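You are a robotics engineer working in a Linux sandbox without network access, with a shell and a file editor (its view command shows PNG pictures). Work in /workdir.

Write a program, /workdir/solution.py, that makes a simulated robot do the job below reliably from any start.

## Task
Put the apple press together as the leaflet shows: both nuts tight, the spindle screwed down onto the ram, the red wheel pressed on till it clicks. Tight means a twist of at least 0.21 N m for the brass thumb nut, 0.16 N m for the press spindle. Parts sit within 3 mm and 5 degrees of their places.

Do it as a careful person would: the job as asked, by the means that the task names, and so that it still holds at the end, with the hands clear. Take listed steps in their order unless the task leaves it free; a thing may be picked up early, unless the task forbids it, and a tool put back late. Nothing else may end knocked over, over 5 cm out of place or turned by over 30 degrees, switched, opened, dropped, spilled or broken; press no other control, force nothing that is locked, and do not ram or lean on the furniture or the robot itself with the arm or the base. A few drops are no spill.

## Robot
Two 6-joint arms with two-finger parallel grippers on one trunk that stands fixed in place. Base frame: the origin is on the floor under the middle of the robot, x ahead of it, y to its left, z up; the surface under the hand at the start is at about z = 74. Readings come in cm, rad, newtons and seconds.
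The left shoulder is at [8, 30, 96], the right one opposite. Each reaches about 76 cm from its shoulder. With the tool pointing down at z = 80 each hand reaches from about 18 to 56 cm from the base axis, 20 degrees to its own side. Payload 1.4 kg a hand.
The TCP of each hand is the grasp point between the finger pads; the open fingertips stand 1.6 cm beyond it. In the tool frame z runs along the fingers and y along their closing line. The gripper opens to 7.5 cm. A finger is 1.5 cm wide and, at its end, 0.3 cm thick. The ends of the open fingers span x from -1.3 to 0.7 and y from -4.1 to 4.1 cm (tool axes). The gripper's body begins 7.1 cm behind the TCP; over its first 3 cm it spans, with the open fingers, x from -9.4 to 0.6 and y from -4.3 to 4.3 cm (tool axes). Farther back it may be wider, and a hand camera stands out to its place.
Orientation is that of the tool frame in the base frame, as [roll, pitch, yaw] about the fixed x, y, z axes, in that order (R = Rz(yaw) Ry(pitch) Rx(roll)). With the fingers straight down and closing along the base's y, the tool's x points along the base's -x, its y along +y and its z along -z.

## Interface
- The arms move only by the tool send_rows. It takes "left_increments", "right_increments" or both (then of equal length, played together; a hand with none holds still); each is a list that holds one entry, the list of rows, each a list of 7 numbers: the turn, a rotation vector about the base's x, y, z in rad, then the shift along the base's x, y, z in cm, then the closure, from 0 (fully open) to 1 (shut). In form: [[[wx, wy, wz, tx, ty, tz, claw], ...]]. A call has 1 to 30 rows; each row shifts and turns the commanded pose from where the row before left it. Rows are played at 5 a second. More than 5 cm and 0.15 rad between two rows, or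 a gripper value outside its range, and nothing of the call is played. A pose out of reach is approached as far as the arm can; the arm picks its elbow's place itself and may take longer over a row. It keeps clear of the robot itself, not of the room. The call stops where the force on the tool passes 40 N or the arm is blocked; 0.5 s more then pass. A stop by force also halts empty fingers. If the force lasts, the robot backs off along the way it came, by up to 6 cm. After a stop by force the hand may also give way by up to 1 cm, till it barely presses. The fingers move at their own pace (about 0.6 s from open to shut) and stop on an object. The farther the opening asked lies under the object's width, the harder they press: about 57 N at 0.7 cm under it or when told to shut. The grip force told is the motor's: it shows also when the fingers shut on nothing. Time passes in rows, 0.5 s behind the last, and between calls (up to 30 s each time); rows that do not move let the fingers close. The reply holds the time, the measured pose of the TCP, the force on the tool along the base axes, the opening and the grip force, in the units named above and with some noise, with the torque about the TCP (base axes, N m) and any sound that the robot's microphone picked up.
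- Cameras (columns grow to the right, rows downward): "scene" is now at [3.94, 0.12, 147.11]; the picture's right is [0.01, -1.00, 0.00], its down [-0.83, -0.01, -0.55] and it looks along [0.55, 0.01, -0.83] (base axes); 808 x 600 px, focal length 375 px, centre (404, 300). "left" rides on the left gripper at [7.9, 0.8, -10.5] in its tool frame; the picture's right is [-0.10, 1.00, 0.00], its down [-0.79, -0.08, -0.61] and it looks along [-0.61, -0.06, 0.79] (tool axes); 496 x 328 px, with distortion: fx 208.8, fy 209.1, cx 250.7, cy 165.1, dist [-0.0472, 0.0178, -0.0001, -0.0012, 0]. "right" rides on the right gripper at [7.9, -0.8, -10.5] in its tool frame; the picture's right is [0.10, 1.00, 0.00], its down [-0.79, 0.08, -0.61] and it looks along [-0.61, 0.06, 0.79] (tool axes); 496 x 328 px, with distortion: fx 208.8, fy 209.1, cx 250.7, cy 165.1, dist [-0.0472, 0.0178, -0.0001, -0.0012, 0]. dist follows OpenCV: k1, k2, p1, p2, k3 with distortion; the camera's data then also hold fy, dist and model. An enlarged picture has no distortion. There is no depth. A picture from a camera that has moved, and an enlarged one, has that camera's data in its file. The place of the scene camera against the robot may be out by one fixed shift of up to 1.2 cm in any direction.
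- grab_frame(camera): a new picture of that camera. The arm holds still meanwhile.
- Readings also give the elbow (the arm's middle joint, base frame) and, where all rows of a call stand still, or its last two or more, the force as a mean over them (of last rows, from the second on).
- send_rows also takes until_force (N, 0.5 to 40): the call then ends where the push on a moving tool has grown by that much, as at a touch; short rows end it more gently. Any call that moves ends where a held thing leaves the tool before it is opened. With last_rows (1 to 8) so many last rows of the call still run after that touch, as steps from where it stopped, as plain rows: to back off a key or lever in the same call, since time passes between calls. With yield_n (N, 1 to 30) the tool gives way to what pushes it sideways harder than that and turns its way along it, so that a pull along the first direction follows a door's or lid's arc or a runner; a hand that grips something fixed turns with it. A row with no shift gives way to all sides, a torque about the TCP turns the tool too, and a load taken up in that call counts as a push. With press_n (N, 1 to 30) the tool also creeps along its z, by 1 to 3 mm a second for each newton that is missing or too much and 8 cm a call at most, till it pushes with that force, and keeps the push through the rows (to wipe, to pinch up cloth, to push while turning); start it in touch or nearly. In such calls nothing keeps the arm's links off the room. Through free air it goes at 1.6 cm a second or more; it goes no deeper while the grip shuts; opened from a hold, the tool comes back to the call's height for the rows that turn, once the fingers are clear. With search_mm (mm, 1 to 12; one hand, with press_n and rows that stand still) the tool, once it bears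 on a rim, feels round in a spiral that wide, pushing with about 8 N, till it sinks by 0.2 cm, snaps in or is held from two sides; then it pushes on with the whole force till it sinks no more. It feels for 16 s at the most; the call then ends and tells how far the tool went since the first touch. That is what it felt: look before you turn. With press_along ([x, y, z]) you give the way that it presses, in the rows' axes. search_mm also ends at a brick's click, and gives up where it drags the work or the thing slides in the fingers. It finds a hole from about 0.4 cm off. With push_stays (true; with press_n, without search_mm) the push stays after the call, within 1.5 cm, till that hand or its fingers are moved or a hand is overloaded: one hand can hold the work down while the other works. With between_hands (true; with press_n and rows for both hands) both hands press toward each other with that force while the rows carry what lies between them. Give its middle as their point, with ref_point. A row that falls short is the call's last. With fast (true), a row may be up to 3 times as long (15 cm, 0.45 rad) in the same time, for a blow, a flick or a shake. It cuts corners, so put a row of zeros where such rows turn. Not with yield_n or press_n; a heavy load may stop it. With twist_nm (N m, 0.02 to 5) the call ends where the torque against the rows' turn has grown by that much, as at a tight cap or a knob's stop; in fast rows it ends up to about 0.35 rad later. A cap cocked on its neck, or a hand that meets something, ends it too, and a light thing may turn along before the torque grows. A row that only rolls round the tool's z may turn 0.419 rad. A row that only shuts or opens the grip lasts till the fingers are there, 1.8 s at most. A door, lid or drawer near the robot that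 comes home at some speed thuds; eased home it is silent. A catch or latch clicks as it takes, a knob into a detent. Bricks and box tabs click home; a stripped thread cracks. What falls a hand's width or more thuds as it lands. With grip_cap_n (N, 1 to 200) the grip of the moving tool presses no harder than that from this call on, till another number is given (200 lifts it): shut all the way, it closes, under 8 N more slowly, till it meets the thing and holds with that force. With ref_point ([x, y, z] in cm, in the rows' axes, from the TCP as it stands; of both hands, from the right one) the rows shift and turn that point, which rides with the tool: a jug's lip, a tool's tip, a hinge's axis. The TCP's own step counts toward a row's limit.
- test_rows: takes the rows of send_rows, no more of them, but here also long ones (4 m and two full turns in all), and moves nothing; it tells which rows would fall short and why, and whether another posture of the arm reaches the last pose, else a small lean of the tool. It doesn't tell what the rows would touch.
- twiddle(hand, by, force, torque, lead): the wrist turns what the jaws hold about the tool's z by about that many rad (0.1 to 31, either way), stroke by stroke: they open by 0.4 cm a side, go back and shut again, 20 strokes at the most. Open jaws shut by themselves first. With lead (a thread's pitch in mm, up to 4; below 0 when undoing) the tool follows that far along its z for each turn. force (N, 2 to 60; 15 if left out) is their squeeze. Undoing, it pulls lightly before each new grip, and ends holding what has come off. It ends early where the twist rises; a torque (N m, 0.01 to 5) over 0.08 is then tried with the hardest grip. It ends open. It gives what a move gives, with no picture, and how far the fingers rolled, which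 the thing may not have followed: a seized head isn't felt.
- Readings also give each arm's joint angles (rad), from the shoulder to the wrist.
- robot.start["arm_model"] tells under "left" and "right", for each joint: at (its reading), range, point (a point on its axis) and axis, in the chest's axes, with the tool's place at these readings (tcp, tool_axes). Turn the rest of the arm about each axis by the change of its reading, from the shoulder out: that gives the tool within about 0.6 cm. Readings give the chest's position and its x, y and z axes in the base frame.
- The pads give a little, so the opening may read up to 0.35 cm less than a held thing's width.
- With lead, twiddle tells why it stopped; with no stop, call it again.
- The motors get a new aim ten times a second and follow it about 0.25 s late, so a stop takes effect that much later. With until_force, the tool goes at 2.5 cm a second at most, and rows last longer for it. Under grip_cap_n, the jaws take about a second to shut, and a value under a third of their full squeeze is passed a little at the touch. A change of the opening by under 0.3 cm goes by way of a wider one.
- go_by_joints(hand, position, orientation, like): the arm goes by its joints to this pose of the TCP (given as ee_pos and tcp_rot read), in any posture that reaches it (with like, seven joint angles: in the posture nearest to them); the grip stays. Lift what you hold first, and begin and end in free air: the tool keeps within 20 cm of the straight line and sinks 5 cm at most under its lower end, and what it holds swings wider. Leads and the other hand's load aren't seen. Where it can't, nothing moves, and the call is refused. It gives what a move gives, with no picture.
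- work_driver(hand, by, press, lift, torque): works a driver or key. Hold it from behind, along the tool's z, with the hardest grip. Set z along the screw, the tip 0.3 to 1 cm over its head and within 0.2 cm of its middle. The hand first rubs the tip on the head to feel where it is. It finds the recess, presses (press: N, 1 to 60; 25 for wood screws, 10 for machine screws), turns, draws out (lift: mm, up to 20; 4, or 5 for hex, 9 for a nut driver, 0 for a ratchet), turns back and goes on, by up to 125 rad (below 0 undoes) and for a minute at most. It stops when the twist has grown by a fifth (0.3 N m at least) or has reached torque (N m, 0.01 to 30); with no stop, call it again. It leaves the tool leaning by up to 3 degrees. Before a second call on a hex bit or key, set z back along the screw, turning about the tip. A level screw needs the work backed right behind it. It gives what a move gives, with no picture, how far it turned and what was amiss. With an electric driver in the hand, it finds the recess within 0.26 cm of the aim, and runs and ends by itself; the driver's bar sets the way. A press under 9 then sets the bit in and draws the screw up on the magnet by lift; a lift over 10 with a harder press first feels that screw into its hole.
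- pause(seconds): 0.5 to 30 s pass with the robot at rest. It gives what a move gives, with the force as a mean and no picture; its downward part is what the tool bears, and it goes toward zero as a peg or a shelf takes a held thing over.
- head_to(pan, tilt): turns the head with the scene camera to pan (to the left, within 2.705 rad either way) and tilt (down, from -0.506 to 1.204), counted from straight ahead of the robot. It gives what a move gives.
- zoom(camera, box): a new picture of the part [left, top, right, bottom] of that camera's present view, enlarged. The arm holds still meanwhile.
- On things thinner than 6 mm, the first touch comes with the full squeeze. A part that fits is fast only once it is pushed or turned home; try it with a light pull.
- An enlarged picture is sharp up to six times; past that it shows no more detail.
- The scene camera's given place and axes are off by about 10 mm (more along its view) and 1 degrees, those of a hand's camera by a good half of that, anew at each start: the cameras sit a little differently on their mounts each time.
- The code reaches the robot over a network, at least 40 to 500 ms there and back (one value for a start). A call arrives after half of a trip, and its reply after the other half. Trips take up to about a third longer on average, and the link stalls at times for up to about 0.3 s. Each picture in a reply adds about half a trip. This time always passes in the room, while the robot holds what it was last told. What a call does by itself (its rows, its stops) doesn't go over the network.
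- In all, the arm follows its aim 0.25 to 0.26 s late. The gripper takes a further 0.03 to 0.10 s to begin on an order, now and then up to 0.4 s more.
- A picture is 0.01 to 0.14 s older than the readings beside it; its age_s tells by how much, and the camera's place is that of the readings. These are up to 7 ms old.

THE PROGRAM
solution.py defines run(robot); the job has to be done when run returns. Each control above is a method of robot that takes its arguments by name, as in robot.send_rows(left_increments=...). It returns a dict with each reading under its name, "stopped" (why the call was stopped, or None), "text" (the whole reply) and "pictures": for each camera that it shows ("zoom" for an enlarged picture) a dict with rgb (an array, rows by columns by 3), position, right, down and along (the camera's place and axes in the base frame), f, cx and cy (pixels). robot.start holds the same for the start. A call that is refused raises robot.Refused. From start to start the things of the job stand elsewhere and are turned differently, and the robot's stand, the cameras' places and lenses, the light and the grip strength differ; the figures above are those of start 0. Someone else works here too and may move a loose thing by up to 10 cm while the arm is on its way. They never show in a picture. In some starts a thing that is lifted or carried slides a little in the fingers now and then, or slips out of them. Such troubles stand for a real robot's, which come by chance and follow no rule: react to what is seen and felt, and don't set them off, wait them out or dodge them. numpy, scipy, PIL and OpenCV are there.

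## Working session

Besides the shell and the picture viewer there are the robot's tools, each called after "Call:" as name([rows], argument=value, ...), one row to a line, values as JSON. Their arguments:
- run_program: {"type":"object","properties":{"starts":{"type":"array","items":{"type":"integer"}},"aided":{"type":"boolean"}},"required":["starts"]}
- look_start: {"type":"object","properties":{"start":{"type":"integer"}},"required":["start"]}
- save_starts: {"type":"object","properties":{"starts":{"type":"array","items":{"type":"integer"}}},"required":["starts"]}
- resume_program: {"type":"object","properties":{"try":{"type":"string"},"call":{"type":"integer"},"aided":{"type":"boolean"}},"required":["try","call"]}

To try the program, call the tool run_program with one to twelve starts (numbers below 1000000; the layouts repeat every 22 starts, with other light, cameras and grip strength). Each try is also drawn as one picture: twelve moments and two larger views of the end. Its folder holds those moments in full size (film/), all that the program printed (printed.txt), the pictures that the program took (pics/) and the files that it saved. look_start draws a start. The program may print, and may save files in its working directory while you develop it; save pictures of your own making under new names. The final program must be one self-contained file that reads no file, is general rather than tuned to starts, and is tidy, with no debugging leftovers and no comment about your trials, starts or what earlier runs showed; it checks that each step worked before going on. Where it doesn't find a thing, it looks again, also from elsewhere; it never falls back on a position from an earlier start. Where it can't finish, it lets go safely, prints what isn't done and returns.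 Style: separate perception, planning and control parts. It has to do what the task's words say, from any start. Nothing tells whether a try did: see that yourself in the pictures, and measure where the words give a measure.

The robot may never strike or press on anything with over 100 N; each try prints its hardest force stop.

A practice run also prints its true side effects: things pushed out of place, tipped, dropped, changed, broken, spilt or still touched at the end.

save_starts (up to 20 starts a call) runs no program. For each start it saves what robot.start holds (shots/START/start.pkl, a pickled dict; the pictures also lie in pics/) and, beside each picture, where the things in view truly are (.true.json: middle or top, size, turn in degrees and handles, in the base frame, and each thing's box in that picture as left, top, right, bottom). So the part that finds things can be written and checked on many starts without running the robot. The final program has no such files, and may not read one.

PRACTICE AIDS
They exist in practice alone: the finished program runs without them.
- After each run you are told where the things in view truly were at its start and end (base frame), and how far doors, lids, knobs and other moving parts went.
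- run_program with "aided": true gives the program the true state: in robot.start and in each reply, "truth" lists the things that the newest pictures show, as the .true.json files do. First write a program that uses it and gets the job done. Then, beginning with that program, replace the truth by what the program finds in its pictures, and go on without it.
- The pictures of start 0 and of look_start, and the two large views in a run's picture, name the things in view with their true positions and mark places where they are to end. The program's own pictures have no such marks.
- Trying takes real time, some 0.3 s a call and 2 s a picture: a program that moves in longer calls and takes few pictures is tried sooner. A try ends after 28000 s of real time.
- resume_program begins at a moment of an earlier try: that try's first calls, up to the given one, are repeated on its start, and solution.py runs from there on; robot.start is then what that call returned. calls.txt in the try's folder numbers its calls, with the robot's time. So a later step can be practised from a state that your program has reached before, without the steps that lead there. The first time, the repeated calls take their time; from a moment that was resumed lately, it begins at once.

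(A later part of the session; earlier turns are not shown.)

```bash
cd /workdir && cat src/40_edges.py
```

```text
# =============================================================================
# Perception: fitting the models' edges to pictures
# =============================================================================

def ramp(value, low, high):
    return np.clip((value - low) / (high - low), 0, 1)


def material_odds(rgb):
    """How well each colour suits each material (first axis), from 0 to 1."""
    r, g, b = np.moveaxis(rgb, -1, 0)
    value = np.maximum(np.maximum(r, g), b)
    coloured = ramp((r - b) / (value + 0.06), 0.15, 0.3)
    yellowish = ramp((g - b) / np.maximum(r - b, 0.02), 0.2, 0.36)
    dark = ramp(value, 0.42, 0.24) * (1 - coloured)
    wood = coloured * yellowish
    red = np.maximum(coloured * (1 - yellowish), ramp(value, 0.14, 0.08))
    return np.stack([red, wood, np.maximum(wood, 0.5 * dark), 1 - 0.85 * coloured, np.maximum(dark, ramp(value, 0.3, 0.15)),
                     dark, (1 - coloured) * ramp(value, 0.1, 0.3), np.full_like(r, 0.8)])


class Camera(Body):
    """A camera, with the gains that make the table look plain grey in its pictures."""

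    def __init__(self, where, parent, cov):
        super().__init__("camera", [], where, parent, cov)
        self.gain = np.ones(3)

    def balance(self, view, table_points):
        colours = view.sample(view.project(table_points[view.shows(table_points)])[0][None])[0]
        change = 0.76 / np.median(colours[colours.sum(1) >= np.percentile(colours.sum(1), 40)], 0)
        self.gain = self.gain * change
        view.image *= change.astype(np.float32)


class View:
    """One picture without distortion, and the camera body that it was taken from."""

    def __init__(self, picture, camera):
        self.image = np.asarray(picture["rgb"], np.float32) * (camera.gain / 255).astype(np.float32)
        self.f = float(picture["f"])
        self.centre = np.array([picture["cx"], picture["cy"]], float) - 0.5
        self.size = np.array(self.image.shape[1::-1])
        self.camera = camera

    def project(self, points):
        """Pixels and depths of points."""
        p = apply(inv(self.camera.pose), points)
        return self.centre + self.f * p[..., :2] / np.maximum(p[..., 2:], 1e-3), p[..., 2]

    def rays(self, pixels):
        flat = (np.asarray(pixels, float) - self.centre) / self.f
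        return unit(np.concatenate([flat, np.ones(flat.shape[:-1] + (1,))], -1)) @ self.camera.pose[:3, :3].T

    def on_plane(self, pixels, height):
        eye, rays = self.camera.position, self.rays(pixels)
        return eye + rays * ((height - eye[2]) / np.minimum(rays[..., 2], -1e-3))[..., None]

    def shows(self, points, border=4):
        pixels, depth = self.project(points)
        return (depth > 2) & np.all((pixels > border) & (pixels < self.size - 1 - border), -1)

    def sample(self, pixels):
        flat = pixels.reshape(len(pixels), -1, 2).astype(np.float32)
        colours = cv2.remap(self.image, flat[..., 0], flat[..., 1], cv2.INTER_LINEAR, borderMode=cv2.BORDER_REPLICATE)
        return colours.reshape(pixels.shape[:-1] + (3,))


def cast(bodies, eye, rays):
    """Distance, material, normal and body number of what each ray meets first."""
    depth, material = np.full(len(rays), np.inf), np.full(len(rays), ROOM)
    normal, owner = np.zeros((len(rays), 3)), np.full(len(rays), -1)
    for number, body in enumerate(bodies):
        if not body.solids:
            continue
        where = body.pose
        local_eye, local_rays = apply(inv(where), eye), rays @ where[:3, :3]
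        offsets = np.array([s.centre for s in body.solids]) - local_eye
        limits = np.sum(offsets ** 2, 1) - np.array([s.reach for s in body.solids]) ** 2
        near = (local_rays @ offsets.T > np.sqrt(np.maximum(limits, 0))) | (limits < 0)
        for k in np.flatnonzero(near.any(0)):
            chosen = np.flatnonzero(near[:, k])
            t, normals = body.solids[k].hit(local_eye, local_rays[chosen])
            first = t < depth[chosen]
            chosen = chosen[first]
            depth[chosen], normal[chosen] = t[first], normals[first] @ where[:3, :3].T
            material[chosen], owner[chosen] = body.solids[k].material, number
    return depth, material, normal, owner


class Edges:
    """The edge points of some bodies that a view should show, with what lies on their two sides."""

    def __init__(self, view, targets, bodies, spacing):
        eye = view.camera.position
        points, tangents, owner = [], [], []
        for number, body in enumerate(targets):
            local_eye = apply(inv(body.pose), eye)
            for solid in body.solids:
                step = max(spacing * np.linalg.norm(solid.centre - local_eye) / view.f, 0.15)
                p, t = solid.edges(local_eye, step)
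                points.append(apply(body.pose, p))
                tangents.append(t @ body.pose[:3, :3].T)
                owner.append(np.full(len(p), number))
        points, tangents, owner = np.vstack(points), np.vstack(tangents), np.concatenate(owner)
        sight = unit(points - eye)
        keep = np.flatnonzero(view.shows(points) & (np.abs(np.sum(sight * tangents, 1)) < 0.98))
        length = np.linalg.norm(points[keep] - eye, axis=1)
        keep = keep[cast(bodies, eye, sight[keep])[0] > length - 0.08]
        across = unit(np.cross(sight[keep], tangents[keep]))
        sides = [cast(bodies, eye, unit(sight[keep] + sign * 1.6 / view.f * across)) for sign in (-1, 1)]
        (depth_a, material_a, normal_a, _), (depth_b, material_b, normal_b, _) = sides
        length = np.linalg.norm(points[keep] - eye, axis=1)
        gap = np.abs(np.minimum(depth_a, 1e3) - np.minimum(depth_b, 1e3))
        real = (material_a != material_b) | (np.sum(normal_a * normal_b, 1) < 0.6) | (gap > 1.5)
        real &= np.minimum(depth_a, depth_b) > length - 1.2
        self.index = keep[real]
        self.points, self.owner = points[self.index], owner[self.index]
        self.materials = np.stack([material_a[real], material_b[real]], 1)
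        self.pixels, self.depth = view.project(self.points)
        along = unit(view.project(self.points + 0.01 * tangents[self.index])[0] - self.pixels)
        self.normals = along[:, ::-1] * (1, -1)
        ahead = view.project(self.points + 0.01 * across[real])[0] - self.pixels
        self.normals *= np.sign(np.sum(ahead * self.normals, 1))[:, None]
        scale = view.f / self.depth[:, None]
        slant = np.sum(self.normals * (self.pixels - view.centre), 1, keepdims=True) / view.f
        self.gradient = (scale * np.hstack([self.normals, -slant])) @ view.camera.pose[:3, :3].T

    def search(self, view, reach, count=4):
        """Offsets and weights of the likeliest picture edges within reach pixels across each point."""
        steps = np.arange(-reach - 3, reach + 4)
        line = self.pixels[:, None] + steps[:, None] * self.normals[:, None]
        along = 1.3 * self.normals[:, None, ::-1] * (1, -1)
        colours = (view.sample(line - along) + view.sample(line) + view.sample(line + along)) / 3
        change = np.linalg.norm(colours[:, 2:] - colours[:, :-2], axis=-1)
        before, middle, after = change[:, 1:-3], change[:, 2:-2], change[:, 3:-1]
        odds = material_odds(colours)
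        rows = np.arange(len(line))
        first, second = odds[self.materials[:, 0], rows], odds[self.materials[:, 1], rows]
        suits = (0.04 + 0.96 * np.maximum(first[:, :-6], first[:, 1:-5])) \
            * (0.04 + 0.96 * np.maximum(second[:, 6:], second[:, 5:-1]))
        faint = 0.03 + 0.05 * colours[:, 3:-3].mean(-1)
        inside = np.all((line[:, 3:-3] > 1) & (line[:, 3:-3] < view.size - 2), -1)
        weight = middle ** 2 / (middle ** 2 + (2 * faint) ** 2) * suits * inside \
            * ((middle >= before) & (middle > after) & (middle > 0.6 * faint))
        offset = steps[3:-3] + 0.5 * (before - after) / np.minimum(before - 2 * middle + after, -1e-6)
        best = np.argsort(-weight, 1)[:, :count]
        weights = np.take_along_axis(weight, best, 1)
        return np.where(weights > 0, np.take_along_axis(offset, best, 1), 0), weights


class Fit:
    """Moves the free bodies, within their covariances, till the targets' edges meet those in the views."""

    OUTLIER = 0.06
    REDUNDANCY = 6.0

    def __init__(self, views, targets, bodies, free, passes=3, seek=True):
        self.views, self.targets, self.bodies, self.free = views, targets, bodies, free
        self.start = [body.local for body in free]
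        self.root = block_diag(*[np.linalg.cholesky(body.cov + 1e-12 * np.eye(6)) for body in free])
        self.state = np.zeros(len(self.root))
        self.cov = np.eye(len(self.root))
        self.support = {body: 0.0 for body in targets}
        self.seen = {body: 0 for body in targets}
        self.random = np.random.default_rng(0)
        doubt = np.eye(len(self.root)) * seek
        for turn in range(passes):
            if not self._measure(doubt, 9 if turn == 0 else 6):
                break
            self.state = self._seek(doubt) if seek and turn == 0 else self._settle(self.state, (3, 2, 1.4, 1, 1, 1))
            self._place()
            self._judge()
            doubt = 4 * self.cov + 0.01 * seek * np.eye(len(self.root))

    def _measure(self, doubt, spacing):
        """Linearise every edge point's offset and look for picture edges near it."""
        parts = []
        for view in self.views:
            edges = Edges(view, self.targets, self.bodies, spacing)
            if len(edges.points) < 3:
                continue
            jacobian = np.hstack([self._slopes(view, edges, body) for body in self.free]) @ self.root
            deviation = np.sqrt(np.sum(jacobian @ doubt * jacobian, 1))
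            reach = int(np.clip(3 * np.percentile(deviation, 80) + 3, 5, 90))
            offsets, weights = edges.search(view, reach, 7 if reach > 12 else 3)
            noise = np.hypot(0.5, 0.025 * view.f / edges.depth)
            parts.append((jacobian, offsets + (jacobian @ self.state)[:, None], weights, noise, edges.owner))
        if parts:
            width = max(part[1].shape[1] for part in parts)
            self.jacobian, self.noise, self.owner = (np.concatenate([p[k] for p in parts]) for k in (0, 3, 4))
            self.offsets, self.weights = (
                np.vstack([np.pad(p[k], ((0, 0), (0, width - p[k].shape[1]))) for p in parts]) for k in (1, 2))
        return bool(parts)

    def _slopes(self, view, edges, body):
        moves = np.array([body in target.lineage() for target in self.targets], float)[edges.owner]
        moves -= body in view.camera.lineage()
        axes = np.eye(3) if body.parent is None else body.parent.pose[:3, :3]
        turning = np.cross(edges.points - body.position, edges.gradient)
        return moves[:, None] * np.hstack([turning @ axes, edges.gradient @ axes])

    def _matches(self, state, width):
        errors = self.offsets - (self.jacobian @ state)[:, None]
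        return errors, self.weights * np.exp(-0.5 * (errors / width[:, None]) ** 2)

    def _score(self, state):
        matches = self._matches(state, 1.5 * self.noise)[1].max(1)
        return np.sum(np.log1p(matches / self.OUTLIER)) / self.REDUNDANCY - 0.5 * state @ state

    def _settle(self, state, widths):
        for width in widths:
            sigma = self.noise * width
            errors, matches = self._matches(state, 1.5 * sigma)
            shares = matches / (self.OUTLIER + matches.sum(1, keepdims=True)) / (sigma ** 2 * self.REDUNDANCY)[:, None]
            self.information = (self.jacobian.T * shares.sum(1)) @ self.jacobian + np.eye(len(state))
            state = state + np.linalg.solve(self.information, self.jacobian.T @ np.sum(shares * errors, 1) - state)
        return state

    def _seek(self, doubt):
        """Try many states at random, and settle the most promising ones."""
        rows = self.random.permutation(len(self.noise))[:300]
        jacobian, offsets, weights = self.jacobian[rows], self.offsets[rows], self.weights[rows]
        width = np.maximum(0.2 * np.linalg.norm(jacobian, axis=1), 1.5 * self.noise[rows])
        states = self.random.standard_normal((1200, len(self.state))) * self.random.uniform(0.4, 1.4, (1200, 1))
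        for shrink in (0.25, 0.12, 0):
            errors = ((offsets - (states @ jacobian.T)[..., None]) / width[:, None]).astype(np.float32)
            scores = np.log1p((weights * np.exp(-0.5 * errors ** 2)).max(2) / 0.2).sum(1) - 0.5 * np.sum(states ** 2, 1)
            best = states[np.argsort(-scores)[:12]]
            states = np.vstack([best, np.repeat(best, 30, 0) + shrink * self.random.standard_normal((360, len(doubt)))])
            width = np.maximum(0.6 * width, 1.5 * self.noise[rows])
        coarse = max(np.median(width / self.noise[rows]), 2)
        schedule = np.concatenate([np.geomspace(coarse, 1, 8), [1, 1]])
        settled = [self._settle(state, schedule) for state in [self.state, *best[:8]]]
        return self._settle(max(settled, key=self._score), (1,))

    def _place(self):
        for body, start, step in zip(self.free, self.start, (self.root @ self.state).reshape(-1, 6)):
            body.local = stepped(start, step)

    def _judge(self):
        self.cov = np.linalg.inv(self.information)
        found = self._matches(self.state, 2 * self.noise)[1].max(1) > 0.12
        for number, body in enumerate(self.targets):
            own = found[self.owner == number]
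            self.seen[body], self.support[body] = int(own.sum()), float(own.sum() / max(len(own), 1))

    def covariance(self, body):
        k = 6 * self.free.index(body)
        return (self.root @ self.cov @ self.root.T)[k:k + 6, k:k + 6]

    def undo(self):
        for body, start in zip(self.free, self.start):
            body.local = start
```

```bash
cd /workdir && cat src/50_models.py src/55_world.py
```

```text
# =============================================================================
# Shapes of the parts (origin: middle of the underside) and of the grippers
# =============================================================================

TABLE_TOP = 74.0
RING_TOP, POCKET_FLOOR, POCKET_RADIUS = 6.0, 4.0, 5.6
POST_Y, POST_TOP, STUD_TOP = 10.8, 17.5, 21.7
STAVE_LENGTH, HOOP_HEIGHT, BEAM_HEIGHT, BUSH_TOP = 10.0, 1.6, 2.6, 3.2
RAM_HEIGHT, NUT_HEIGHT, HEX_BOTTOM, HEX_TOP, PIN_TOP = 9.8, 1.5, 7.3, 8.95, 10.3
LEAFLET_LEAN = pose((0, 0, 0.2), rot(Y * 31 * DEG))
LEAFLET_REDS = [(16.3, 4.6), (15.3, 5), (14.3, 4.6), (-12.6, 5.7), (-12.6, 4.2), (-11.9, 5), (-13.3, 5), (-8.9, 6.4), (-8.9, 3.4),
                (-16.3, 6.4), (-16.3, 3.4), (2.6, 8), (0.3, 2.5), (4.8, 3.9), (13.2, 20), (17.9, 21.6), (15.3, 20.5)]
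RACK_SLOTS = [(x, y, 0.6) for x in (-5.2, 0, 5.2) for y in (-6.3, -2.1, 2.1, 6.3)]


def press_frame():
    """Tray, spout, feet and posts of the base."""
    solids = [Tube(RED, 8.58, 3.0, 5.2, 8.1), Tube(RED, 8.2, 3.0, 3.6), box(RED, (-11.6, -8.1), (-1.08, 1.08), (3.3, 4.68))]
    for side in (-1, 1):
        at = pose((0, side * POST_Y, 0))
        solids += [Tube(STEEL, 0.79, 3.73, POST_TOP - 0.04, at=at), Tube(STEEL, 0.36, POST_TOP - 0.04, STUD_TOP - 0.04, at=at),
                   box(RED, (-1.85, 1.85), (side * 8.1, side * 12.54), (0, 3.73)),
                   box(RED, (-6.89, 6.89), (side * 9.29, side * 12.54), (0, 0.63))]
    return solids


def press_ring():
    """The ring of twelve pockets round the steel plate."""
    top, slope, slot = RING_TOP - 0.05, np.tan(15 * DEG), 1.235
    solids = [prism(STEEL, circle(5.08 / np.cos(15 * DEG), 12, 15 * DEG), top - 0.05, top),
              prism(RED, circle(5.07 / np.cos(15 * DEG), 12, 15 * DEG), 3.5, top - 0.05)]
    wall = [(r, side * slope * r) for r in (6.14, 6.76) for side in (-1, 1)]
    wedge = [(slot / slope, slot), (6.16, slot), rot(Z * 30 * DEG) @ (6.16, -slot, 0)]
    for number in range(12):
        solids += [prism(RED, outline, 3.5, top, upright(0, 0, 0, number * 30 * DEG)) for outline in (wall, wedge)]
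    return solids


def hoop_solids(material, lip=None):
    top = HOOP_HEIGHT - 0.07
    solids = [Tube(material, 6.61, 0, top, 6.35)]
    solids += [box(material, (side * 6.56, side * 9.0), (-0.48, 0.48), (0, top)) for side in (-1, 1)]
    return solids + ([Tube(material, 6.59, top - 0.1, top - 0.001, lip)] if lip else [])


def beam_solids():
    top = BEAM_HEIGHT - 0.05
    holes = [Tube(BLACK, 0.47, top, top + 0.005, at=pose((side * POST_Y, 0, 0))) for side in (-1, 1)]
    return [box(WOOD, (-12.8, 12.8), (-1.8, 1.8), (0, top)), Tube(BRASS, 1.48, top, BUSH_TOP - 0.08, 0.775)] + holes


SHAPES = {
    "table": [box(TABLE, (15, 110), (-85, 85), (-4, 0))],
    "press": press_frame() + press_ring(),
    "leaflet": [box(ROOM, (0, 0.3), (-21, 21), (0, 30), LEAFLET_LEAN)],
    "rack": [box(WOOD, (-7.17, 7.17), (-9.24, 9.24), (0, 2.79))],
    "block": [box(WOOD, (-2.2, 2.2), (-2.2, 2.2), (0, 3.3)), Tube(BLACK, 0.65, 3.3, 3.305)],
    "stave": [box(WOOD, (-0.5, 0.5), (-1.2, 1.2), (0, STAVE_LENGTH))],
    "black hoop": hoop_solids(BLACK),
    "flanged hoop": hoop_solids(STEEL, 5.2),
    "ram": [Tube(WOOD, 4.89, 0, 1.4), Tube(WOOD, 1.48, 1.4, 9.2), Tube(BRASS, 1.16, 9.2, RAM_HEIGHT - 0.08)],
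    "beam": beam_solids(),
    "nut": [Tube(BRASS, 1.555, 0.25, NUT_HEIGHT, 0.42)],
    "spindle": [Tube(STEEL, 0.54, 0, 3.4), Tube(STEEL, 0.68, 3.4, HEX_BOTTOM),
                prism(STEEL, circle(1.38 / np.cos(30 * DEG), 6), HEX_BOTTOM, HEX_TOP - 0.04),
                Tube(STEEL, 0.45, HEX_TOP - 0.04, PIN_TOP - 0.06)],
    "wheel": [Tube(RED, 3.98, 0, 0.79), Tube(RED, 1.59, 0.79, 2.36)],
}
BULK = {"press": press_frame() + [Tube(RED, 6.95, 0, RING_TOP)],
        "leaflet": [Hull(ROOM, [(x, y, z) for y in (-21.5, 21.5) for x, z in ((-0.7, 0), (15, 26.8), (17, 26.8), (17, 0))])]}
# The least turn about its upright axis after which a thing looks the same; 0 for a round one.
PERIODS = {"press": 360 * DEG, "leaflet": 360 * DEG, "rack": 180 * DEG, "block": 90 * DEG, "stave": 180 * DEG,
           "black hoop": 180 * DEG, "flanged hoop": 180 * DEG, "beam": 180 * DEG, "spindle": 60 * DEG, "ram": 0, "nut": 0, "wheel": 0}

# Cross-sections of a finger: z, inner y, outer y, front x inside and outside, back x.
FINGER = np.array([(1.5, 0.0, 0.288, 0.7, 0.74, -0.49), (-1.0, 0.057, 0.75, 0.91, 0.65, -2.68),
                   (-5.47, 0.38, 2.547, 0.894, 0.69, -6.85), (-6.32, 0.514, 2.35, 0.62, 0.75, -8.7)])
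ROLL_AXIS = -4.4
CAMERA_BOX = np.array([9.05, 0.9, -11.95])


def finger_solids(sign):
    sections = [[(front, sign * inner, z), (edge, sign * outer, z), (back, sign * inner, z), (back + 0.03, sign * outer * 0.97, z)]
                for z, inner, outer, front, edge, back in FINGER]
    return [Hull(ROBOT, a + b) for a, b in zip(sections, sections[1:])]


def carriage_solids(sign, in_front):
    slide = (-1.75, 0.62) if in_front else (-9.4, -7.0)
    return [box(ROBOT, (-8.7, 0.62), (sign * 0.5, sign * 2.35), (-7.5, -6.32)),
            box(ROBOT, slide, (-sign * 3.48, sign * 0.5), (-7.5, -6.32))]


def palm_solids(side):
    return [box(ROBOT, (-9.3, 0.3), (-4.15, 4.15), (-9.0, -7.4)), Tube(ROBOT, 2.85, -19, -9, at=pose((ROLL_AXIS, 0, 0))),
            box(ROBOT, (-9.45, -6.9), (-1.45, 1.45), (-12, -9)),
            Tube(ROBOT, 1.6, -1.6, 1.6, at=pose(CAMERA_BOX * (1, side, 1)))]


class Outline:
    """Spheres that stand for a moving thing in clearance checks."""

    def __init__(self, spheres):
        spheres = np.array(spheres, float).reshape(-1, 4)
        self.points, self.radii = spheres[:, :3], spheres[:, 3]

    def __add__(self, other):
        return Outline(np.column_stack([np.vstack([self.points, other.points]), np.append(self.radii, other.radii)]))

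    def moved(self, where):
        return Outline(np.column_stack([apply(where, self.points), self.radii]))

    def grown(self, margin):
        return Outline(np.column_stack([self.points, self.radii + margin]))


def string_of(a, b, radius, spacing):
    """Spheres in a row from a to b."""
    count = int(np.ceil(np.linalg.norm(np.subtract(b, a)) / spacing)) + 1
    return [(*point, radius) for point in np.linspace(a, b, count)]


@functools.lru_cache(maxsize=None)
def gripper_outline(side, width):
    """The gripper at an opening. The parts far from the fingertips carry a wider margin."""
    spheres = []
    for z in (1.38, 0.9, 0.4, -0.1, -0.6, -1.2, -1.9, -2.7, -3.6, -4.5, -5.4, -6.8):
        inner, outer, front, _, back = (np.interp(-z, -FINGER[:, 0], FINGER[:, k]) for k in range(1, 6))
        radius = (outer - inner) / 2
        for sign in (-1, 1):
            y = sign * (width / 2 + inner + radius)
            spheres += string_of((front - 0.7 * radius, y, z), (back + 0.7 * radius, y, z),
                                 radius + 0.04 * max(-z - 1, 0), max(1.3 * radius, 0.45))
    slide = max(4.15, width / 2 + 2.3) - 1.0
    for x in (-8.5, -6.4, -4.4, -2.4, -0.3):
        spheres += string_of((x, -3.2, -8.0), (x, 3.2, -8.0), 1.5, 1.7)
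    for x in (-8.5, -0.3):
        spheres += string_of((x, -slide, -7.2), (x, slide, -7.2), 1.3, 1.3)
    camera = CAMERA_BOX * (1, side, 1)
    spheres += string_of((ROLL_AXIS, 0, -11), (ROLL_AXIS, 0, -17), 3.6, 2.1) + [(-8.2, 0, -10.6, 2.6), (*camera, 2.2)]
    return Outline(spheres + string_of((-1, 0.2 * side, -12), camera, 1.1, 1.3))


@functools.lru_cache(maxsize=None)
def part_outline(kind):
    eye = np.array([0, 0, 1e3])
    points = np.vstack([solid.edges(eye, 0.9)[0] for solid in SHAPES[kind]])
    if kind in ("ram", "spindle"):
        points = np.vstack([points, [sphere[:3] for sphere in string_of((0, 0, 0), (0, 0, 9), 0, 1)]])
    return Outline(np.column_stack([points, np.zeros(len(points))]))


# =============================================================================
# The world model
# =============================================================================

class Part(Body):
    """One thing on the table."""

    def __init__(self, kind, where, name=None, cov=None):
        super().__init__(name or kind, SHAPES.get(kind, []), where, cov=cov)
        self.kind = kind
        self.fitted = False


def distances(body, points, limit):
    """Distance from each point to a body; where it is more than limit, only that is certain."""
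    solids = BULK.get(body.name, body.solids)
    local = apply(inv(body.pose), points)
    low, high = np.min([s.low for s in solids], 0), np.max([s.high for s in solids], 0)
    result = np.maximum(low - local, local - high).max(1)
    near = np.flatnonzero(result < limit)
    if len(near):
        result[near] = np.min([solid.distance(local[near]) for solid in solids], 0)
    return result


def clearance(obstacles, points, radii, enough=3.0):
    """The least gap between the obstacles and each set of spheres (points: sets x spheres x 3)."""
    flat = points.reshape(-1, 3)
    radii = np.broadcast_to(radii, points.shape[:-1]).ravel()
    gaps = np.full(len(flat), float(enough))
    floor = flat[:, 2] - radii - enough
    for body in obstacles:
        middle, reach = body.bounds()
        near = np.flatnonzero(floor < middle[2] + reach[2])
        near = near[np.all(np.abs(flat[near, :2] - middle[:2]) < reach[:2] + (radii[near] + enough)[:, None], 1)]
        if len(near):
            gaps[near] = np.minimum(gaps[near], distances(body, flat[near], radii[near] + enough) - radii[near])
    return gaps.reshape(points.shape[:-1]).min(-1)


class World:
    """Everything that is known to stand on the table."""

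    def __init__(self):
        self.table = Part("table", pose(Z * TABLE_TOP))
        self.parts = []
        self.screens = []

    def all(self, kind):
        return [part for part in self.parts if part.kind == kind]

    def one(self, kind):
        return next(iter(self.all(kind)), None)

    def obstacles(self, *except_for):
        """The bodies that stand still, that is, are in no hand."""
        return [body for body in [self.table] + self.screens + self.parts if body.parent is None and body not in except_for]
```

```bash
cd /workdir && cat src/57_search.py src/60_calibration.py
```

```text
# =============================================================================
# Perception: finding things anywhere on the table
# =============================================================================

def grid(xs, ys, step, height=TABLE_TOP):
    x, y = np.meshgrid(np.arange(xs[0], xs[1] + 1e-6, step), np.arange(ys[0], ys[1] + 1e-6, step))
    return np.column_stack([x.ravel(), y.ravel(), np.full(x.size, height)])


def disc(radius):
    return cv2.getStructuringElement(cv2.MORPH_ELLIPSE, (2 * radius + 1, 2 * radius + 1))


@functools.lru_cache(maxsize=None)
def marks_of(kind):
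    """Points on a thing and the material that a picture from above shows at each."""
    if kind == "leaflet":
        return apply(LEAFLET_LEAN, [(0, y, z) for y, z in LEAFLET_REDS]), np.full(len(LEAFLET_REDS), RED)
    bodies = [Body(kind, SHAPES[kind])] + [Body("stave", SHAPES["stave"], pose(slot)) for slot in RACK_SLOTS if kind == "rack"]
    middle, reach = bodies[0].bounds()
    random = np.random.default_rng(0)
    points, materials = [], []
    for eye in middle + circle(40, 6) + 55 * Z:
        aims = middle + reach * random.uniform(-1, 1, (300, 3))
        if "hoop" in kind:
            aims[:20] = [random.uniform(lug.low, lug.high) for lug in SHAPES[kind][1:3] * 10]
        rays = unit(aims - eye)
        depth, material = cast(bodies, eye, rays)[:2]
        chosen = np.isfinite(depth) & ((material == RED) | (kind != "press"))
        points.append(eye + rays[chosen] * (depth[chosen, None] + 0.1))
        materials.append(material[chosen])
    order = random.permutation(sum(map(len, points)))[:160]
    return np.vstack(points)[order], np.concatenate(materials)[order]


class Clues:
    """What a view shows of each material that the known bodies don't account for."""

    STEP = 2

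    def __init__(self, view):
        self.view = view
        size = tuple(int(n) for n in view.size // self.STEP)
        smooth = cv2.GaussianBlur(view.image.mean(2), (0, 0), 1.1)
        slope = np.hypot(cv2.Sobel(smooth, cv2.CV_32F, 1, 0), cv2.Sobel(smooth, cv2.CV_32F, 0, 1)) / 8
        busy = cv2.resize(ramp(slope, 0.011, 0.022), size, interpolation=cv2.INTER_AREA)
        busy = cv2.morphologyEx(cv2.dilate(busy, disc(1)), cv2.MORPH_CLOSE, disc(3))
        colours = cv2.resize(view.image, size, interpolation=cv2.INTER_AREA)
        self.odds = material_odds(colours)
        self.odds[ROOM] = self.odds[ROBOT] = 1
        self.grey = self.odds[TABLE].copy()
        self.odds[TABLE] *= (1 - busy) * ramp(np.ptp(colours, axis=2), 0.12, 0.07) * ramp(colours.mean(2), 0.35, 0.5)
        self.shown = self.odds[:BLACK + 1].copy()
        self.shown[STEEL] *= np.maximum(busy, ramp(colours.mean(2), 0.6, 0.5))
        self.depth = np.full(size[::-1], np.inf)
        self.known = np.where(self._table_outline(), TABLE, ROOM)
        self.gains = None

    def _table_outline(self):
        plain = cv2.morphologyEx((self.odds[TABLE] > 0.6).astype(np.uint8), cv2.MORPH_OPEN, disc(4))
        count, labels, sizes, _ = cv2.connectedComponentsWithStats(plain)
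        points = grid((38, 80), (-50, 50), 1.5)
        votes = np.bincount(labels[self._cells(points[self.view.shows(points)])[0]], minlength=count)
        votes[0] = 0
        outline = np.zeros_like(plain)
        if votes.any():
            table = np.isin(labels, np.flatnonzero(votes > 0.03 * votes.max()))
            cv2.fillConvexPoly(outline, cv2.convexHull(cv2.findNonZero(table.astype(np.uint8))), 1)
        return outline > 0

    def _cells(self, points):
        pixels, depth = self.view.project(points)
        cells = np.clip((pixels + 0.5) / self.STEP, 0, np.array(self.depth.shape[::-1]) - 1).astype(int)
        return (cells[..., 1], cells[..., 0]), np.where(np.all(np.abs(pixels + 0.5 - (cells + 0.5) * self.STEP) < 2, -1), depth, np.inf)

    def explain(self, bodies):
        eye, along = self.view.camera.position, self.view.camera.pose[:3, 2]
        for body in bodies:
            (rows, columns), _ = self._cells(corners_of(body))
            window = np.s_[rows.min():rows.max() + 1, columns.min():columns.max() + 1]
            rows, columns = np.mgrid[window]
            rays = self.view.rays((np.column_stack([columns.ravel(), rows.ravel()]) + 0.5) * self.STEP - 0.5)
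            depth, material = cast([body], eye, rays)[:2]
            depth = (depth * np.abs(rays @ along)).reshape(rows.shape)
            self.known[window] = np.where(depth < self.depth[window], material.reshape(rows.shape), self.known[window])
            self.depth[window] = np.minimum(depth, self.depth[window])
        self.gains = None

    def gain(self, points, materials):
        """From 1, where a point would explain something new, to -1, where the picture speaks against it."""
        if self.gains is None:
            explained = np.max([cv2.dilate((self.known == m).astype(np.uint8), disc(3)) * odds for m, odds in enumerate(self.odds)], 0)
            standing = np.isfinite(self.depth).astype(np.uint8)
            explained = np.maximum(explained, (cv2.dilate(standing, disc(6)) - standing) * self.grey)
            self.gains = self.shown * (1 - explained) - 0.8 * (1 - self.shown)
        cells, depth = self._cells(points)
        return np.where((depth > 3) & (depth < self.depth[cells] + 0.3), self.gains[(materials, *cells)], 0)

    def bare(self, points):
        """Whether the picture shows the bare table at some points."""
        cells, depth = self._cells(points)
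        return np.isfinite(depth) & (self.known[cells] == TABLE) & (self.odds[TABLE][cells] > 0.5)


def likely_poses(clues, kind, rest, places, count):
    """The places and yaws at which a thing, resting in some way, explains the most, with their scores."""
    points, materials = marks_of(kind)
    points = apply(rest, points)
    period = PERIODS[kind] if rest[2, 2] > 0.99 else 2 * np.pi
    size = np.linalg.norm(points[:, :2], axis=1).max()
    yaws = np.arange(0, max(period, 1e-6), np.clip(0.9 / size, 3 * DEG, 30 * DEG))

    def scores(spots, turns, chosen):
        turned_points = np.einsum("nij,pj->npi", rot(np.outer(yaws, Z)), points[chosen]).astype(np.float32)
        where = places[spots, None].astype(np.float32) + turned_points[turns]
        return sum(clue.gain(where, materials[chosen]).mean(1) for clue in clues)

    spots, turns = (index.ravel() for index in np.mgrid[:len(places), :len(yaws)])
    for used, kept in ((4, 40000), (16, 2000), (160, 2000)):
        score = scores(spots, turns, slice(used))
        best = np.argsort(-score)[:kept]
        spots, turns, score = spots[best], turns[best], score[best]
    found = []
    while len(found) < count and len(score) and score[0] > 0.08:
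        found.append((score[0], upright(*places[spots[0]], yaws[turns[0]]) @ rest))
        apart = (np.linalg.norm(places[spots] - places[spots[0]], axis=1) > max(1.2, 0.3 * size)) \
            | (np.abs(wrap(yaws[turns] - yaws[turns[0]], max(period, 1e-6))) > 25 * DEG)
        spots, turns, score = spots[apart], turns[apart], score[apart]
    return found


def resting_spread(part, shift, turn):
    """Covariance of a thing that can only slide and turn on what it stands on."""
    is_round = not PERIODS[part.kind] and tilt_of(part.pose) < 0.1
    return spread((0.05, 0.05, 0 if is_round else turn), (shift, shift, 0.01))


def find(kind, clues, bodies, places, rests=(np.eye(4),), count=4):
    """The best fitting thing of a kind that the clues hold, or None."""
    guesses = sorted((guess for rest in rests for guess in likely_poses(clues, kind, rest, places, count)), key=lambda g: -g[0])
    best, best_merit = None, 0
    for score, where in guesses[:2 * count]:
        if score < 0.45 * guesses[0][0] or best_merit > 1.25 * score + 0.5:
            break
        part = Part(kind, where)
        part.cov = resting_spread(part, 0.5, 12 if kind == "spindle" else 7)
        fit = Fit([clue.view for clue in clues], [part], bodies + [part], [part], passes=2)
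        points, materials = marks_of(kind)
        score = sum(clue.gain(apply(part.pose, points), materials).mean() for clue in clues)
        part.merit = score, fit.support[part], fit.seen[part]
        if score > 0.12 and fit.support[part] > 0.55 and fit.seen[part] > 12 and score + fit.support[part] > best_merit:
            best, best_merit = part, score + fit.support[part]
    return best


# =============================================================================
# Calibration: from the motors' readings to the true pose of a tool
# =============================================================================

class Calibration:
    """A Kalman filter over an arm's errors, fed with what its hand camera sees.

    Its state holds the joints' offsets, their sag under load and their play,
    an error of the base and of the tool, and a rest that fades as the arm moves.
    """

    OFFSET, SAG, PLAY, BASE, TOOL, REST = (slice(k, k + 6) for k in range(0, 36, 6))
    REST_COV = spread(0.15, 0.08)

    def __init__(self, chain):
        self.chain = chain
        self.state = np.zeros(36)
        self.state[self.PLAY] = -DEG * np.array([0.16, 0.05, 0.05, 0.06, 0.07, 0.04])
        joints = DEG * np.array([2, 2, 2, 3, 3, 3, 0, 0.05, 0.08, 0.4, 0.4, 0, 0.07, 0.04, 0.04, 0.05, 0.05, 0.03])
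        self.cov = block_diag(np.diag(joints ** 2), spread((0.5, 0.5, 0), 1.3), spread(0.5, 0.2), self.REST_COV)
        self.usual_load = self.load(np.array([0, 0.4, 1.5, 0.6, 0, 0]))

    def load(self, q):
        """Torque of the arm's own weight at each joint, in N m."""
        points, r = self.chain.frames(q)
        axes = np.array([Z, r[1][:, 1], r[2][:, 1], r[3][:, 1], -r[4][:, 0], r[5][:, 2]])
        centres = np.array([points[0], (points[1] + points[2]) / 2, (points[2] + points[3]) / 2,
                            points[3] + r[3] @ (-3, 0, 5), points[4] + 2 * r[4][:, 2], points[5] + 8 * r[5][:, 2]])
        weights = np.outer([0, 0.137, 0.098, 0.044, 0.039, 0.069], -Z)
        return np.array([axes[j] @ np.cross(centres[j:] - points[j], weights[j:]).sum(0) for j in range(6)])

    def _mountings(self):
        base, tool = self.state[self.BASE], self.state[self.TOOL]
        return shifted(turned(np.eye(4), base[:3], self.chain.origin), base[3:]), stepped(np.eye(4), tool)

    def forward(self, q):
        """Tool poses at joint angles, without the small errors that depend on load and motion."""
        base, tool = self._mountings()
        return base @ self.chain.forward(q + self.state[self.OFFSET]) @ tool

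    def inverse(self, tools):
        """Joint angles for tool poses, and how far they keep from the limits."""
        base, tool = self._mountings()
        q, stretch = self.chain.inverse(inv(base) @ tools @ inv(tool))
        read = q - self.state[self.OFFSET]
        return read, np.minimum(np.minimum(stretch, self.chain.margin(read)), self.chain.margin(q) + 0.02)

    def links(self, q):
        """Shoulder, elbow, wrist and flange, and the rotation of the wrist's link."""
        points, r = self.chain.frames(q + self.state[self.OFFSET])
        return [apply(self._mountings()[0], p) for p in points[1:5]], r[3]

    def angles(self, read, slack):
        """The angles behind the joints' play; slack tells on which side of it each motor lies."""
        return read + self.state[self.PLAY] * slack

    def tool(self, read, slack):
        q = self.angles(read, slack) + self.state[self.SAG] * (self.load(read) - self.usual_load)
        return stepped(self.forward(q), self.state[self.REST])

    def _slopes(self, read, slack):
        joints = self.chain.jacobian(read + self.state[self.OFFSET])
        tool = self.forward(read)
        base = np.eye(6)
        base[3:, :3] = np.cross(np.eye(3), tool[:3, 3] - self.chain.origin).T
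        return np.hstack([joints, joints * (self.load(read) - self.usual_load), joints * slack, base,
                          block_diag(tool[:3, :3], tool[:3, :3]), np.eye(6)])

    def doubt(self, read, slack):
        slopes = self._slopes(read, slack)
        return slopes @ self.cov @ slopes.T

    def fade(self, share):
        """Forget a share of the rest."""
        keep = np.ones(36)
        keep[self.REST] = np.sqrt(1 - share)
        self.state *= keep
        self.cov *= np.outer(keep, keep)
        self.cov[self.REST, self.REST] += share * self.REST_COV

    def learn(self, read, slack, seen, seen_cov):
        """Take in a tool pose that was fitted with this filter's doubt as its prior."""
        slopes, prior = self._slopes(read, slack), self.doubt(read, slack)
        gain = self.cov @ slopes.T @ np.linalg.inv(prior)
        for _ in range(2):
            self.state += gain @ step_between(self.tool(read, slack), seen)
        self.cov -= gain @ (prior - seen_cov) @ gain.T
        self.cov = (self.cov + self.cov.T) / 2
```

```bash
cd /workdir && cat src/70_arm.py src/75_sight.py src/80_routes.py
```

```text
# =============================================================================
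# Control of the arms
# =============================================================================

FULL_WIDTH = 7.5


def camera_pose(picture):
    u, _, vt = np.linalg.svd(np.column_stack([picture["right"], picture["down"], picture["along"]]))
    return pose(picture["position"], u @ vt)


def line_between(a, b, shift=1.0, turn=0.08, about=None):
    """Poses from a (left out) to b, with a point of the tool on a straight line."""
    pivot = pose(np.zeros(3) if about is None else about)
    step = step_between(a @ pivot, b @ pivot)
    count = int(np.ceil(max(np.linalg.norm(step[:3]) / turn, np.linalg.norm(step[3:]) / shift, 1e-6)))
    return np.array([stepped(a @ pivot, step * (k + 1) / count) @ inv(pivot) for k in range(count)])


class Arm:
    """One arm: its readings, the estimate of where its hand truly is, and its moves."""

    ROW_TURN, ROW_SHIFT = 0.145, 4.8

    def __init__(self, rig, name, start):
        self.rig, self.name, self.side = rig, name, 1 if name == "left" else -1
        self.chain = Chain(start["arm_model"][name], np.array(start["chest position"]))
        self.calibration = Calibration(self.chain)
        self.hand = Body(name + " hand", palm_solids(self.side))
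        self.fingers = [Body("finger", finger_solids(sign), parent=self.hand) for sign in (-1, 1)]
        self.carriages = [Body("carriage", carriage_solids(sign, sign == self.side), parent=finger)
                          for sign, finger in zip((-1, 1), self.fingers)]
        self.command = self.read_pose(start)
        self.mount = inv(self.command) @ camera_pose(start["pictures"][name])
        self.lens = {key: start["pictures"][name][key] for key in ("f", "cx", "cy")}
        self.camera = Camera(self.mount, self.hand, spread(0.7, 0.7))
        self.friction = DEG * np.array([0.42, 0.9, 0.62, 0.5, 0.42, 0.4])
        self.claw, self.held = 0.0, None
        self.read, self.slack = self.chain.inverse(self.command)[0], np.zeros(6)
        self.take(start)

    # -- state ----------------------------------------------------------------

    def read_pose(self, reply):
        return pose(reply[self.name + "_ee_pos"], Rotation.from_euler("xyz", reply[self.name + "_tcp_rot"]).as_matrix())

    def take(self, reply):
        self.width, self.squeeze = float(reply[self.name + "_width"]), float(reply[self.name + "_gripper_force"])
        self.force, self.torque = np.array(reply[self.name + "_ft_force"]), np.array(reply[self.name + "_wrist_torque"])
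        for sign, finger in zip((-1, 1), self.fingers):
            finger.local = pose(Y * sign * self.width / 2)
        self.take_pose(self.read_pose(reply))

    def take_pose(self, reading):
        read = self.chain.inverse(reading)[0]
        moved = np.linalg.norm(step_between(self.chain.forward(self.read), reading) * (10, 10, 10, 1, 1, 1))
        if moved > 0.05:
            self.calibration.fade(min(0.12 + moved / 12, 1))
            self.slack = np.clip(self.slack + (read - self.read) / (0.17 * DEG), -1, 1)
        lead = self.chain.inverse(self.command)[0] - read
        self.slack = np.where(np.abs(lead) > 0.25 * DEG, np.sign(lead), self.slack)
        self.reading, self.read = reading, read
        self.estimate()

    def estimate(self):
        self.hand.local = self.calibration.tool(self.read, self.slack)
        self.hand.cov = self.calibration.doubt(self.read, self.slack)

    @property
    def pose(self):
        return self.hand.pose

    @property
    def q(self):
        return self.calibration.angles(self.read, self.slack)

    @property
    def bodies(self):
        return [self.hand] + self.fingers + self.carriages

    def angles_for(self, poses):
        """Joint angles for poses near the present one, with all that is known of the errors here."""
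        return self.calibration.inverse(poses)[0] - self.calibration.inverse(self.pose)[0] + self.q

    # -- moves ----------------------------------------------------------------

    def rows_to(self, aims):
        """Rows that lead the command through the aims (joint angles), split where they are too long."""
        rows, command = [], self.command
        for aim in aims:
            start = self.chain.inverse(command)[0]
            for count in itertools.count(1):
                poses = [command, *self.chain.forward(np.linspace(start, aim, count + 1)[1:])]
                steps = np.array([step_between(a, b) for a, b in zip(poses, poses[1:])])
                if np.linalg.norm(steps[:, :3], axis=1).max() < self.ROW_TURN \
                        and np.linalg.norm(steps[:, 3:], axis=1).max() < self.ROW_SHIFT:
                    break
            rows += [[*step, self.claw] for step in steps]
            command = poses[-1]
        return rows

    def with_lead(self, path):
        """Aims that run ahead of a path by as much as the joints' friction holds them back."""
        lead = np.clip(self.chain.inverse(self.command)[0] - self.q, -self.friction, self.friction)
        aims = []
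        for before, after in zip([self.q, *path], path):
            lead = np.clip(lead + (after - before) * self.friction / (0.05 * DEG), -self.friction, self.friction)
            aims.append(after + lead)
        return aims

    def play(self, rows, **options):
        """Play rows; gives the reason if they were stopped."""
        return self.rig.play({self: rows}, **options)

    def follow(self, path, **options):
        return self.play(self.rows_to(self.with_lead(path)), **options)

    def trace(self, poses, **options):
        return self.follow(self.angles_for(np.array(poses)), **options)

    def slide_to(self, target, shift=1.0, turn=0.08, **options):
        return self.trace(line_between(self.pose, target, shift, turn), **options)

    def slide(self, offset, shift=1.0, **options):
        return self.slide_to(shifted(self.pose, offset), shift, **options)

    def miss(self, target, point):
        return np.linalg.norm(apply(target, point) - apply(self.pose, point))

    def settle(self, target, point=(0, 0, 0), within=0.08, tries=4):
        """Work a point of the tool to its place against the joints' friction, by the readings alone."""
        for _ in range(tries):
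            turn = np.linalg.norm(step_between(self.pose, target)[:3])
            if self.miss(target, point) < within and turn < 0.7 * DEG + 5 * DEG * within:
                return True
            change = self.angles_for(target) - self.q
            if np.abs(change).max() < 0.6 * DEG:
                change = self._least_change(target, point)
            lead = self.chain.inverse(self.command)[0] - self.q
            way = np.sign(change)
            ahead = way * np.clip(way * lead, 0.85 * self.friction, 1.6 * self.friction)
            aim = self.q + np.where(np.abs(change) > 0.02 * DEG, change + ahead, lead)
            if self.play(self.rows_to([aim])):
                return False
        return self.miss(target, point) < 2 * within

    def _least_change(self, target, point):
        """A small correction that is made mostly with the wrist, whose joints move most finely."""
        slopes = self.chain.jacobian(self.q)
        slopes[3:] += np.cross(slopes[:3].T, self.pose[:3, :3] @ point).T
        error = step_between(self.pose @ pose(point), target @ pose(point))
        weights = np.array([1 / (0.6 * DEG)] * 3 + [1 / 0.02] * 3)
        ease = DEG * np.array([0.12, 0.08, 0.25, 0.4, 0.4, 0.3])
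        a = slopes * weights[:, None] * ease
        return ease * np.linalg.solve(a.T @ a + np.eye(6), a.T @ (error * weights))

    def set_width(self, width, **options):
        self.claw = float(np.clip(1 - width / FULL_WIDTH, 0, 1))
        return self.play([[0] * 6 + [self.claw]], **options)


class Rig:
    """The robot with its two arms."""

    def __init__(self, robot):
        self.robot = robot
        self.arms = self.left, self.right = [Arm(self, name, robot.start) for name in ("left", "right")]
        self.text = ""

    def other(self, arm):
        return self.right if arm is self.left else self.left

    def take(self, reply):
        self.text = reply["text"]
        for arm in self.arms:
            arm.take(reply)

    def play(self, rows, **options):
        """Play rows for one arm or both; gives the reason if they were stopped."""
        length = max(len(own) for own in rows.values())
        for first in range(0, length, 30):
            batch = {}
            for arm, own in rows.items():
                own = (own + [[0] * 6 + [arm.claw]] * length)[first:min(first + 30, length)]
                batch[arm.name + "_increments"] = [[[float(value) for value in row] for row in own]]
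                for row in own:
                    arm.command = stepped(arm.command, np.array(row[:6]))
            reply = self.robot.send_rows(**batch, **options)
            if reply["stopped"]:
                for arm in rows:
                    arm.command = arm.read_pose(reply)
            self.take(reply)
            if reply["stopped"]:
                return reply["stopped"]
        return None


# =============================================================================
# Perception: looking with the hand cameras
# =============================================================================

def frame_round(pixels, size, least):
    """A box of the picture's proportions that holds the pixels and is at least so high."""
    low, high = np.clip(pixels.min(0), 0, size), np.clip(pixels.max(0), 0, size)
    half = min(max(np.max((high - low) / size), least / size[1]), 1) * size / 2
    middle = np.clip((low + high) / 2, half, size - half)
    return [float(value) for value in (*(middle - half), *(middle + half))]


class Sight:
    """Takes pictures and fits the world model to them."""

    HAND_SIZE = np.array([496.0, 328.0])

    def __init__(self, rig, world):
        self.rig, self.world = rig, world

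    def bodies(self):
        return [self.world.table] + self.world.parts + [body for arm in self.rig.arms for body in arm.bodies]

    def hand_view(self, arm, points=None, border=1.0):
        """A picture of a hand camera, enlarged on some points with a border in cm."""
        frame = [0.0, 0.0, *self.HAND_SIZE]
        if points is not None:
            seen = apply(inv(arm.camera.pose), points)
            depth = np.maximum(seen[:, 2:], 3)
            pixels = [(seen[:, :2] + sign * border) * arm.lens["f"] / depth + (arm.lens["cx"], arm.lens["cy"]) for sign in (-1, 1)]
            frame = frame_round(np.vstack(pixels), self.HAND_SIZE, 80)
        picture = self.rig.robot.zoom(camera=arm.name, box=[float(value) for value in frame])["pictures"]["zoom"]
        reading = camera_pose(picture) @ inv(arm.mount)
        if np.linalg.norm(reading[:3, 3] - arm.reading[:3, 3]) > 0.07:
            arm.take_pose(reading)
        return View(picture, arm.camera)

    def fit_mount(self, arm):
        """Find where the camera truly sits on the hand, from the outlines of the fingers."""
        tips = [apply(finger.pose, [(0.7, 0, 1.5), (0.9, 0, -4)]) for finger in arm.fingers]
        view = self.hand_view(arm, np.vstack(tips), 1.5)
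        fit = Fit([view], arm.fingers, self.bodies(), [arm.camera], passes=4)
        good = min(fit.support.values()) > 0.5
        if good:
            arm.camera.cov = fit.covariance(arm.camera) + spread(0.15, 0.03)
        else:
            fit.undo()
        return good

    def fix(self, arm, views, landmarks, loose=(), needed=0.45):
        """Fit the hand's pose and the loose things to the views; keeps the result only if the pictures bear it out."""
        targets = list(landmarks) + list(loose)
        free = ([arm.hand] if landmarks else []) + list(loose)
        fit = Fit(views, targets, self.bodies(), free)
        fit.good = all(fit.support[body] > needed and fit.seen[body] > 12 for body in loose) \
            and (not landmarks or any(fit.support[body] > needed and fit.seen[body] > 30 for body in landmarks))
        if not fit.good:
            fit.undo()
            return fit
        for body in loose:
            body.cov = fit.covariance(body) + spread(0.1, 0.02)
        if landmarks:
            arm.calibration.learn(arm.read, arm.slack, arm.pose, fit.covariance(arm.hand))
            arm.estimate()
        return fit


# =============================================================================
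# Planning: clearances and routes
# =============================================================================

LEVERS = np.array([60, 60, 45, 30, 24, 16])


def carry(poses, points):
    """Points of a frame at each of many poses."""
    return np.einsum("nij,pj->npi", poses[:, :3, :3], points) + poses[:, None, :3, 3]


def link_spheres(arm, qs):
    """Centres and radii of spheres round an arm's links."""
    (shoulder, elbow, wrist, flange), rotation = arm.calibration.links(qs)
    motor = -4.0 * rotation[..., 0]
    centres = [flange, flange + motor, wrist, wrist + motor] + [wrist + (elbow - wrist) * k for k in (0.25, 0.5, 0.75, 1)] \
        + [elbow + (shoulder - elbow) * k for k in (0.3, 0.6)]
    return np.stack(centres, -2), np.array([4, 4, 4.2, 4.2, 4.5, 5.5, 6.5, 7, 6, 6])


def hand_spheres(arm, qs):
    """A few coarse spheres round a gripper."""
    points = np.array([(-0.5, 0, -0.5), (-4, 0, -7), (-4.4, 0, -13), CAMERA_BOX * (1, arm.side, 1), (3, 0, -12)])
    return carry(arm.calibration.forward(qs), points), np.array([4.5, 7.5, 4, 2.5, 3])


class Space:
    """What an arm, with what it holds, has to keep clear of."""

    WIDE = 3.0

    def __init__(self, arm, obstacles, width, load=None, other=None):
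        self.arm, self.obstacles = arm, obstacles
        self.outline = gripper_outline(arm.side, round(width, 1))
        if load is not None:
            self.outline += load
        self.other = None
        if other is not None:
            spheres = [link_spheres(other, other.q[None]), hand_spheres(other, other.q[None])]
            self.other = np.vstack([s[0][0] for s in spheres]), np.concatenate([s[1] for s in spheres])

    def gaps(self, qs):
        """The clearance at each set of joint angles."""
        arm = self.arm
        tools = arm.calibration.forward(qs)
        links, radii = link_spheres(arm, qs)
        gaps = np.minimum(clearance(self.obstacles, carry(tools, self.outline.points), self.outline.radii, self.WIDE),
                          clearance(self.obstacles, links, radii, self.WIDE))
        camera = carry(tools, (CAMERA_BOX * (1, arm.side, 1))[None])
        gaps = np.minimum(gaps, 3 * (np.linalg.norm(links[:, 4:] - camera, axis=-1) - (5, 5.5, 6, 6, 6, 6)).min(1))
        if self.other is not None:
            hand, hand_radii = hand_spheres(arm, qs)
            centres, radii = np.concatenate([links, hand], 1), np.concatenate([radii, hand_radii])
            apart = np.linalg.norm(centres[:, :, None] - self.other[0], axis=-1) - radii[:, None] - self.other[1]
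            gaps = np.minimum(gaps, apart.min((1, 2)))
        return gaps

    def route(self, start, goal):
        """Joint angles along a clear way, closer together where it is narrow; None if none is found."""
        ends = self.gaps(np.array([start, goal]))
        best, best_want = None, np.inf
        for number, vias in enumerate(self._detours(start, goal)):
            path = self._densify([start, *vias, goal])
            travel = np.cumsum(np.append(0, np.abs(np.diff(path, axis=0) * LEVERS).max(1)))
            away = np.array([travel, travel[-1] - travel])
            needed = np.minimum((ends[:, None] + 0.05 * np.maximum(away - 12, 0)).min(0) - 0.2, 0.7)
            liked = np.minimum((ends[:, None] + 0.15 * away).min(0) - 0.25, 2.2)
            if np.any(self.gaps(path[2::4]) < needed[2::4]):
                continue
            gaps = self.gaps(path)
            want = np.max(liked - gaps)
            if np.all(gaps >= needed) and want < best_want:
                best, best_want = self._pace(path, gaps), want
            if best_want <= 0.05 * number:
                break
        return best

    def _detours(self, start, goal):
        calibration = self.arm.calibration
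        yield []
        ends = calibration.forward(np.array([start, goal]))
        for rises in ((0, 5), (5, 0), (5, 5), (0, 11), (11, 0), (5, 11), (11, 5), (11, 11), (18, 11), (11, 18), (20, 20)):
            vias = [self._lifted(q, tool, rise) for q, tool, rise in zip((start, goal), ends, rises) if rise]
            yield vias
        random = np.random.default_rng(1)
        for _ in range(60):
            back = [shifted(tool, Z * random.uniform(0, 10) - tool[:3, 2] * random.uniform(0, 8)) for tool in ends]
            vias, margins = calibration.inverse(np.array(back))
            vias = [via if margin > 0 else q for via, margin, q in zip(vias, margins, (start, goal))]
            middle = (vias[0] + vias[1]) / 2 + random.normal((0, -0.3, -0.1, 0, 0, 0), 0.25)
            yield [vias[0], np.clip(middle, self.arm.chain.low + 0.1, self.arm.chain.high - 0.1), vias[1]]

    def _lifted(self, q, tool, rise):
        lifted, margin = self.arm.calibration.inverse(shifted(tool, Z * rise))
        return lifted if margin > 0.02 else q - np.array([0, rise / 50, 0, 0, 0, 0])

    @staticmethod
    def _densify(corners):
        path = [corners[0]]
        for a, b in zip(corners, corners[1:]):
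            path += list(np.linspace(a, b, int(np.abs((b - a) * LEVERS).max() / 1.2) + 2)[1:])

    @staticmethod
    def _pace(path, gaps):
        near = np.array([gaps[max(k - 3, 0):k + 4].min() for k in range(len(path))])
        kept, k = [], 0
        while k < len(path) - 1:
            k = min(k + (4 if near[k:k + 5].min() > 2.9 else 2 if near[k] > 1.2 else 1), len(path) - 1)
            kept.append(path[k])
        return kept
```

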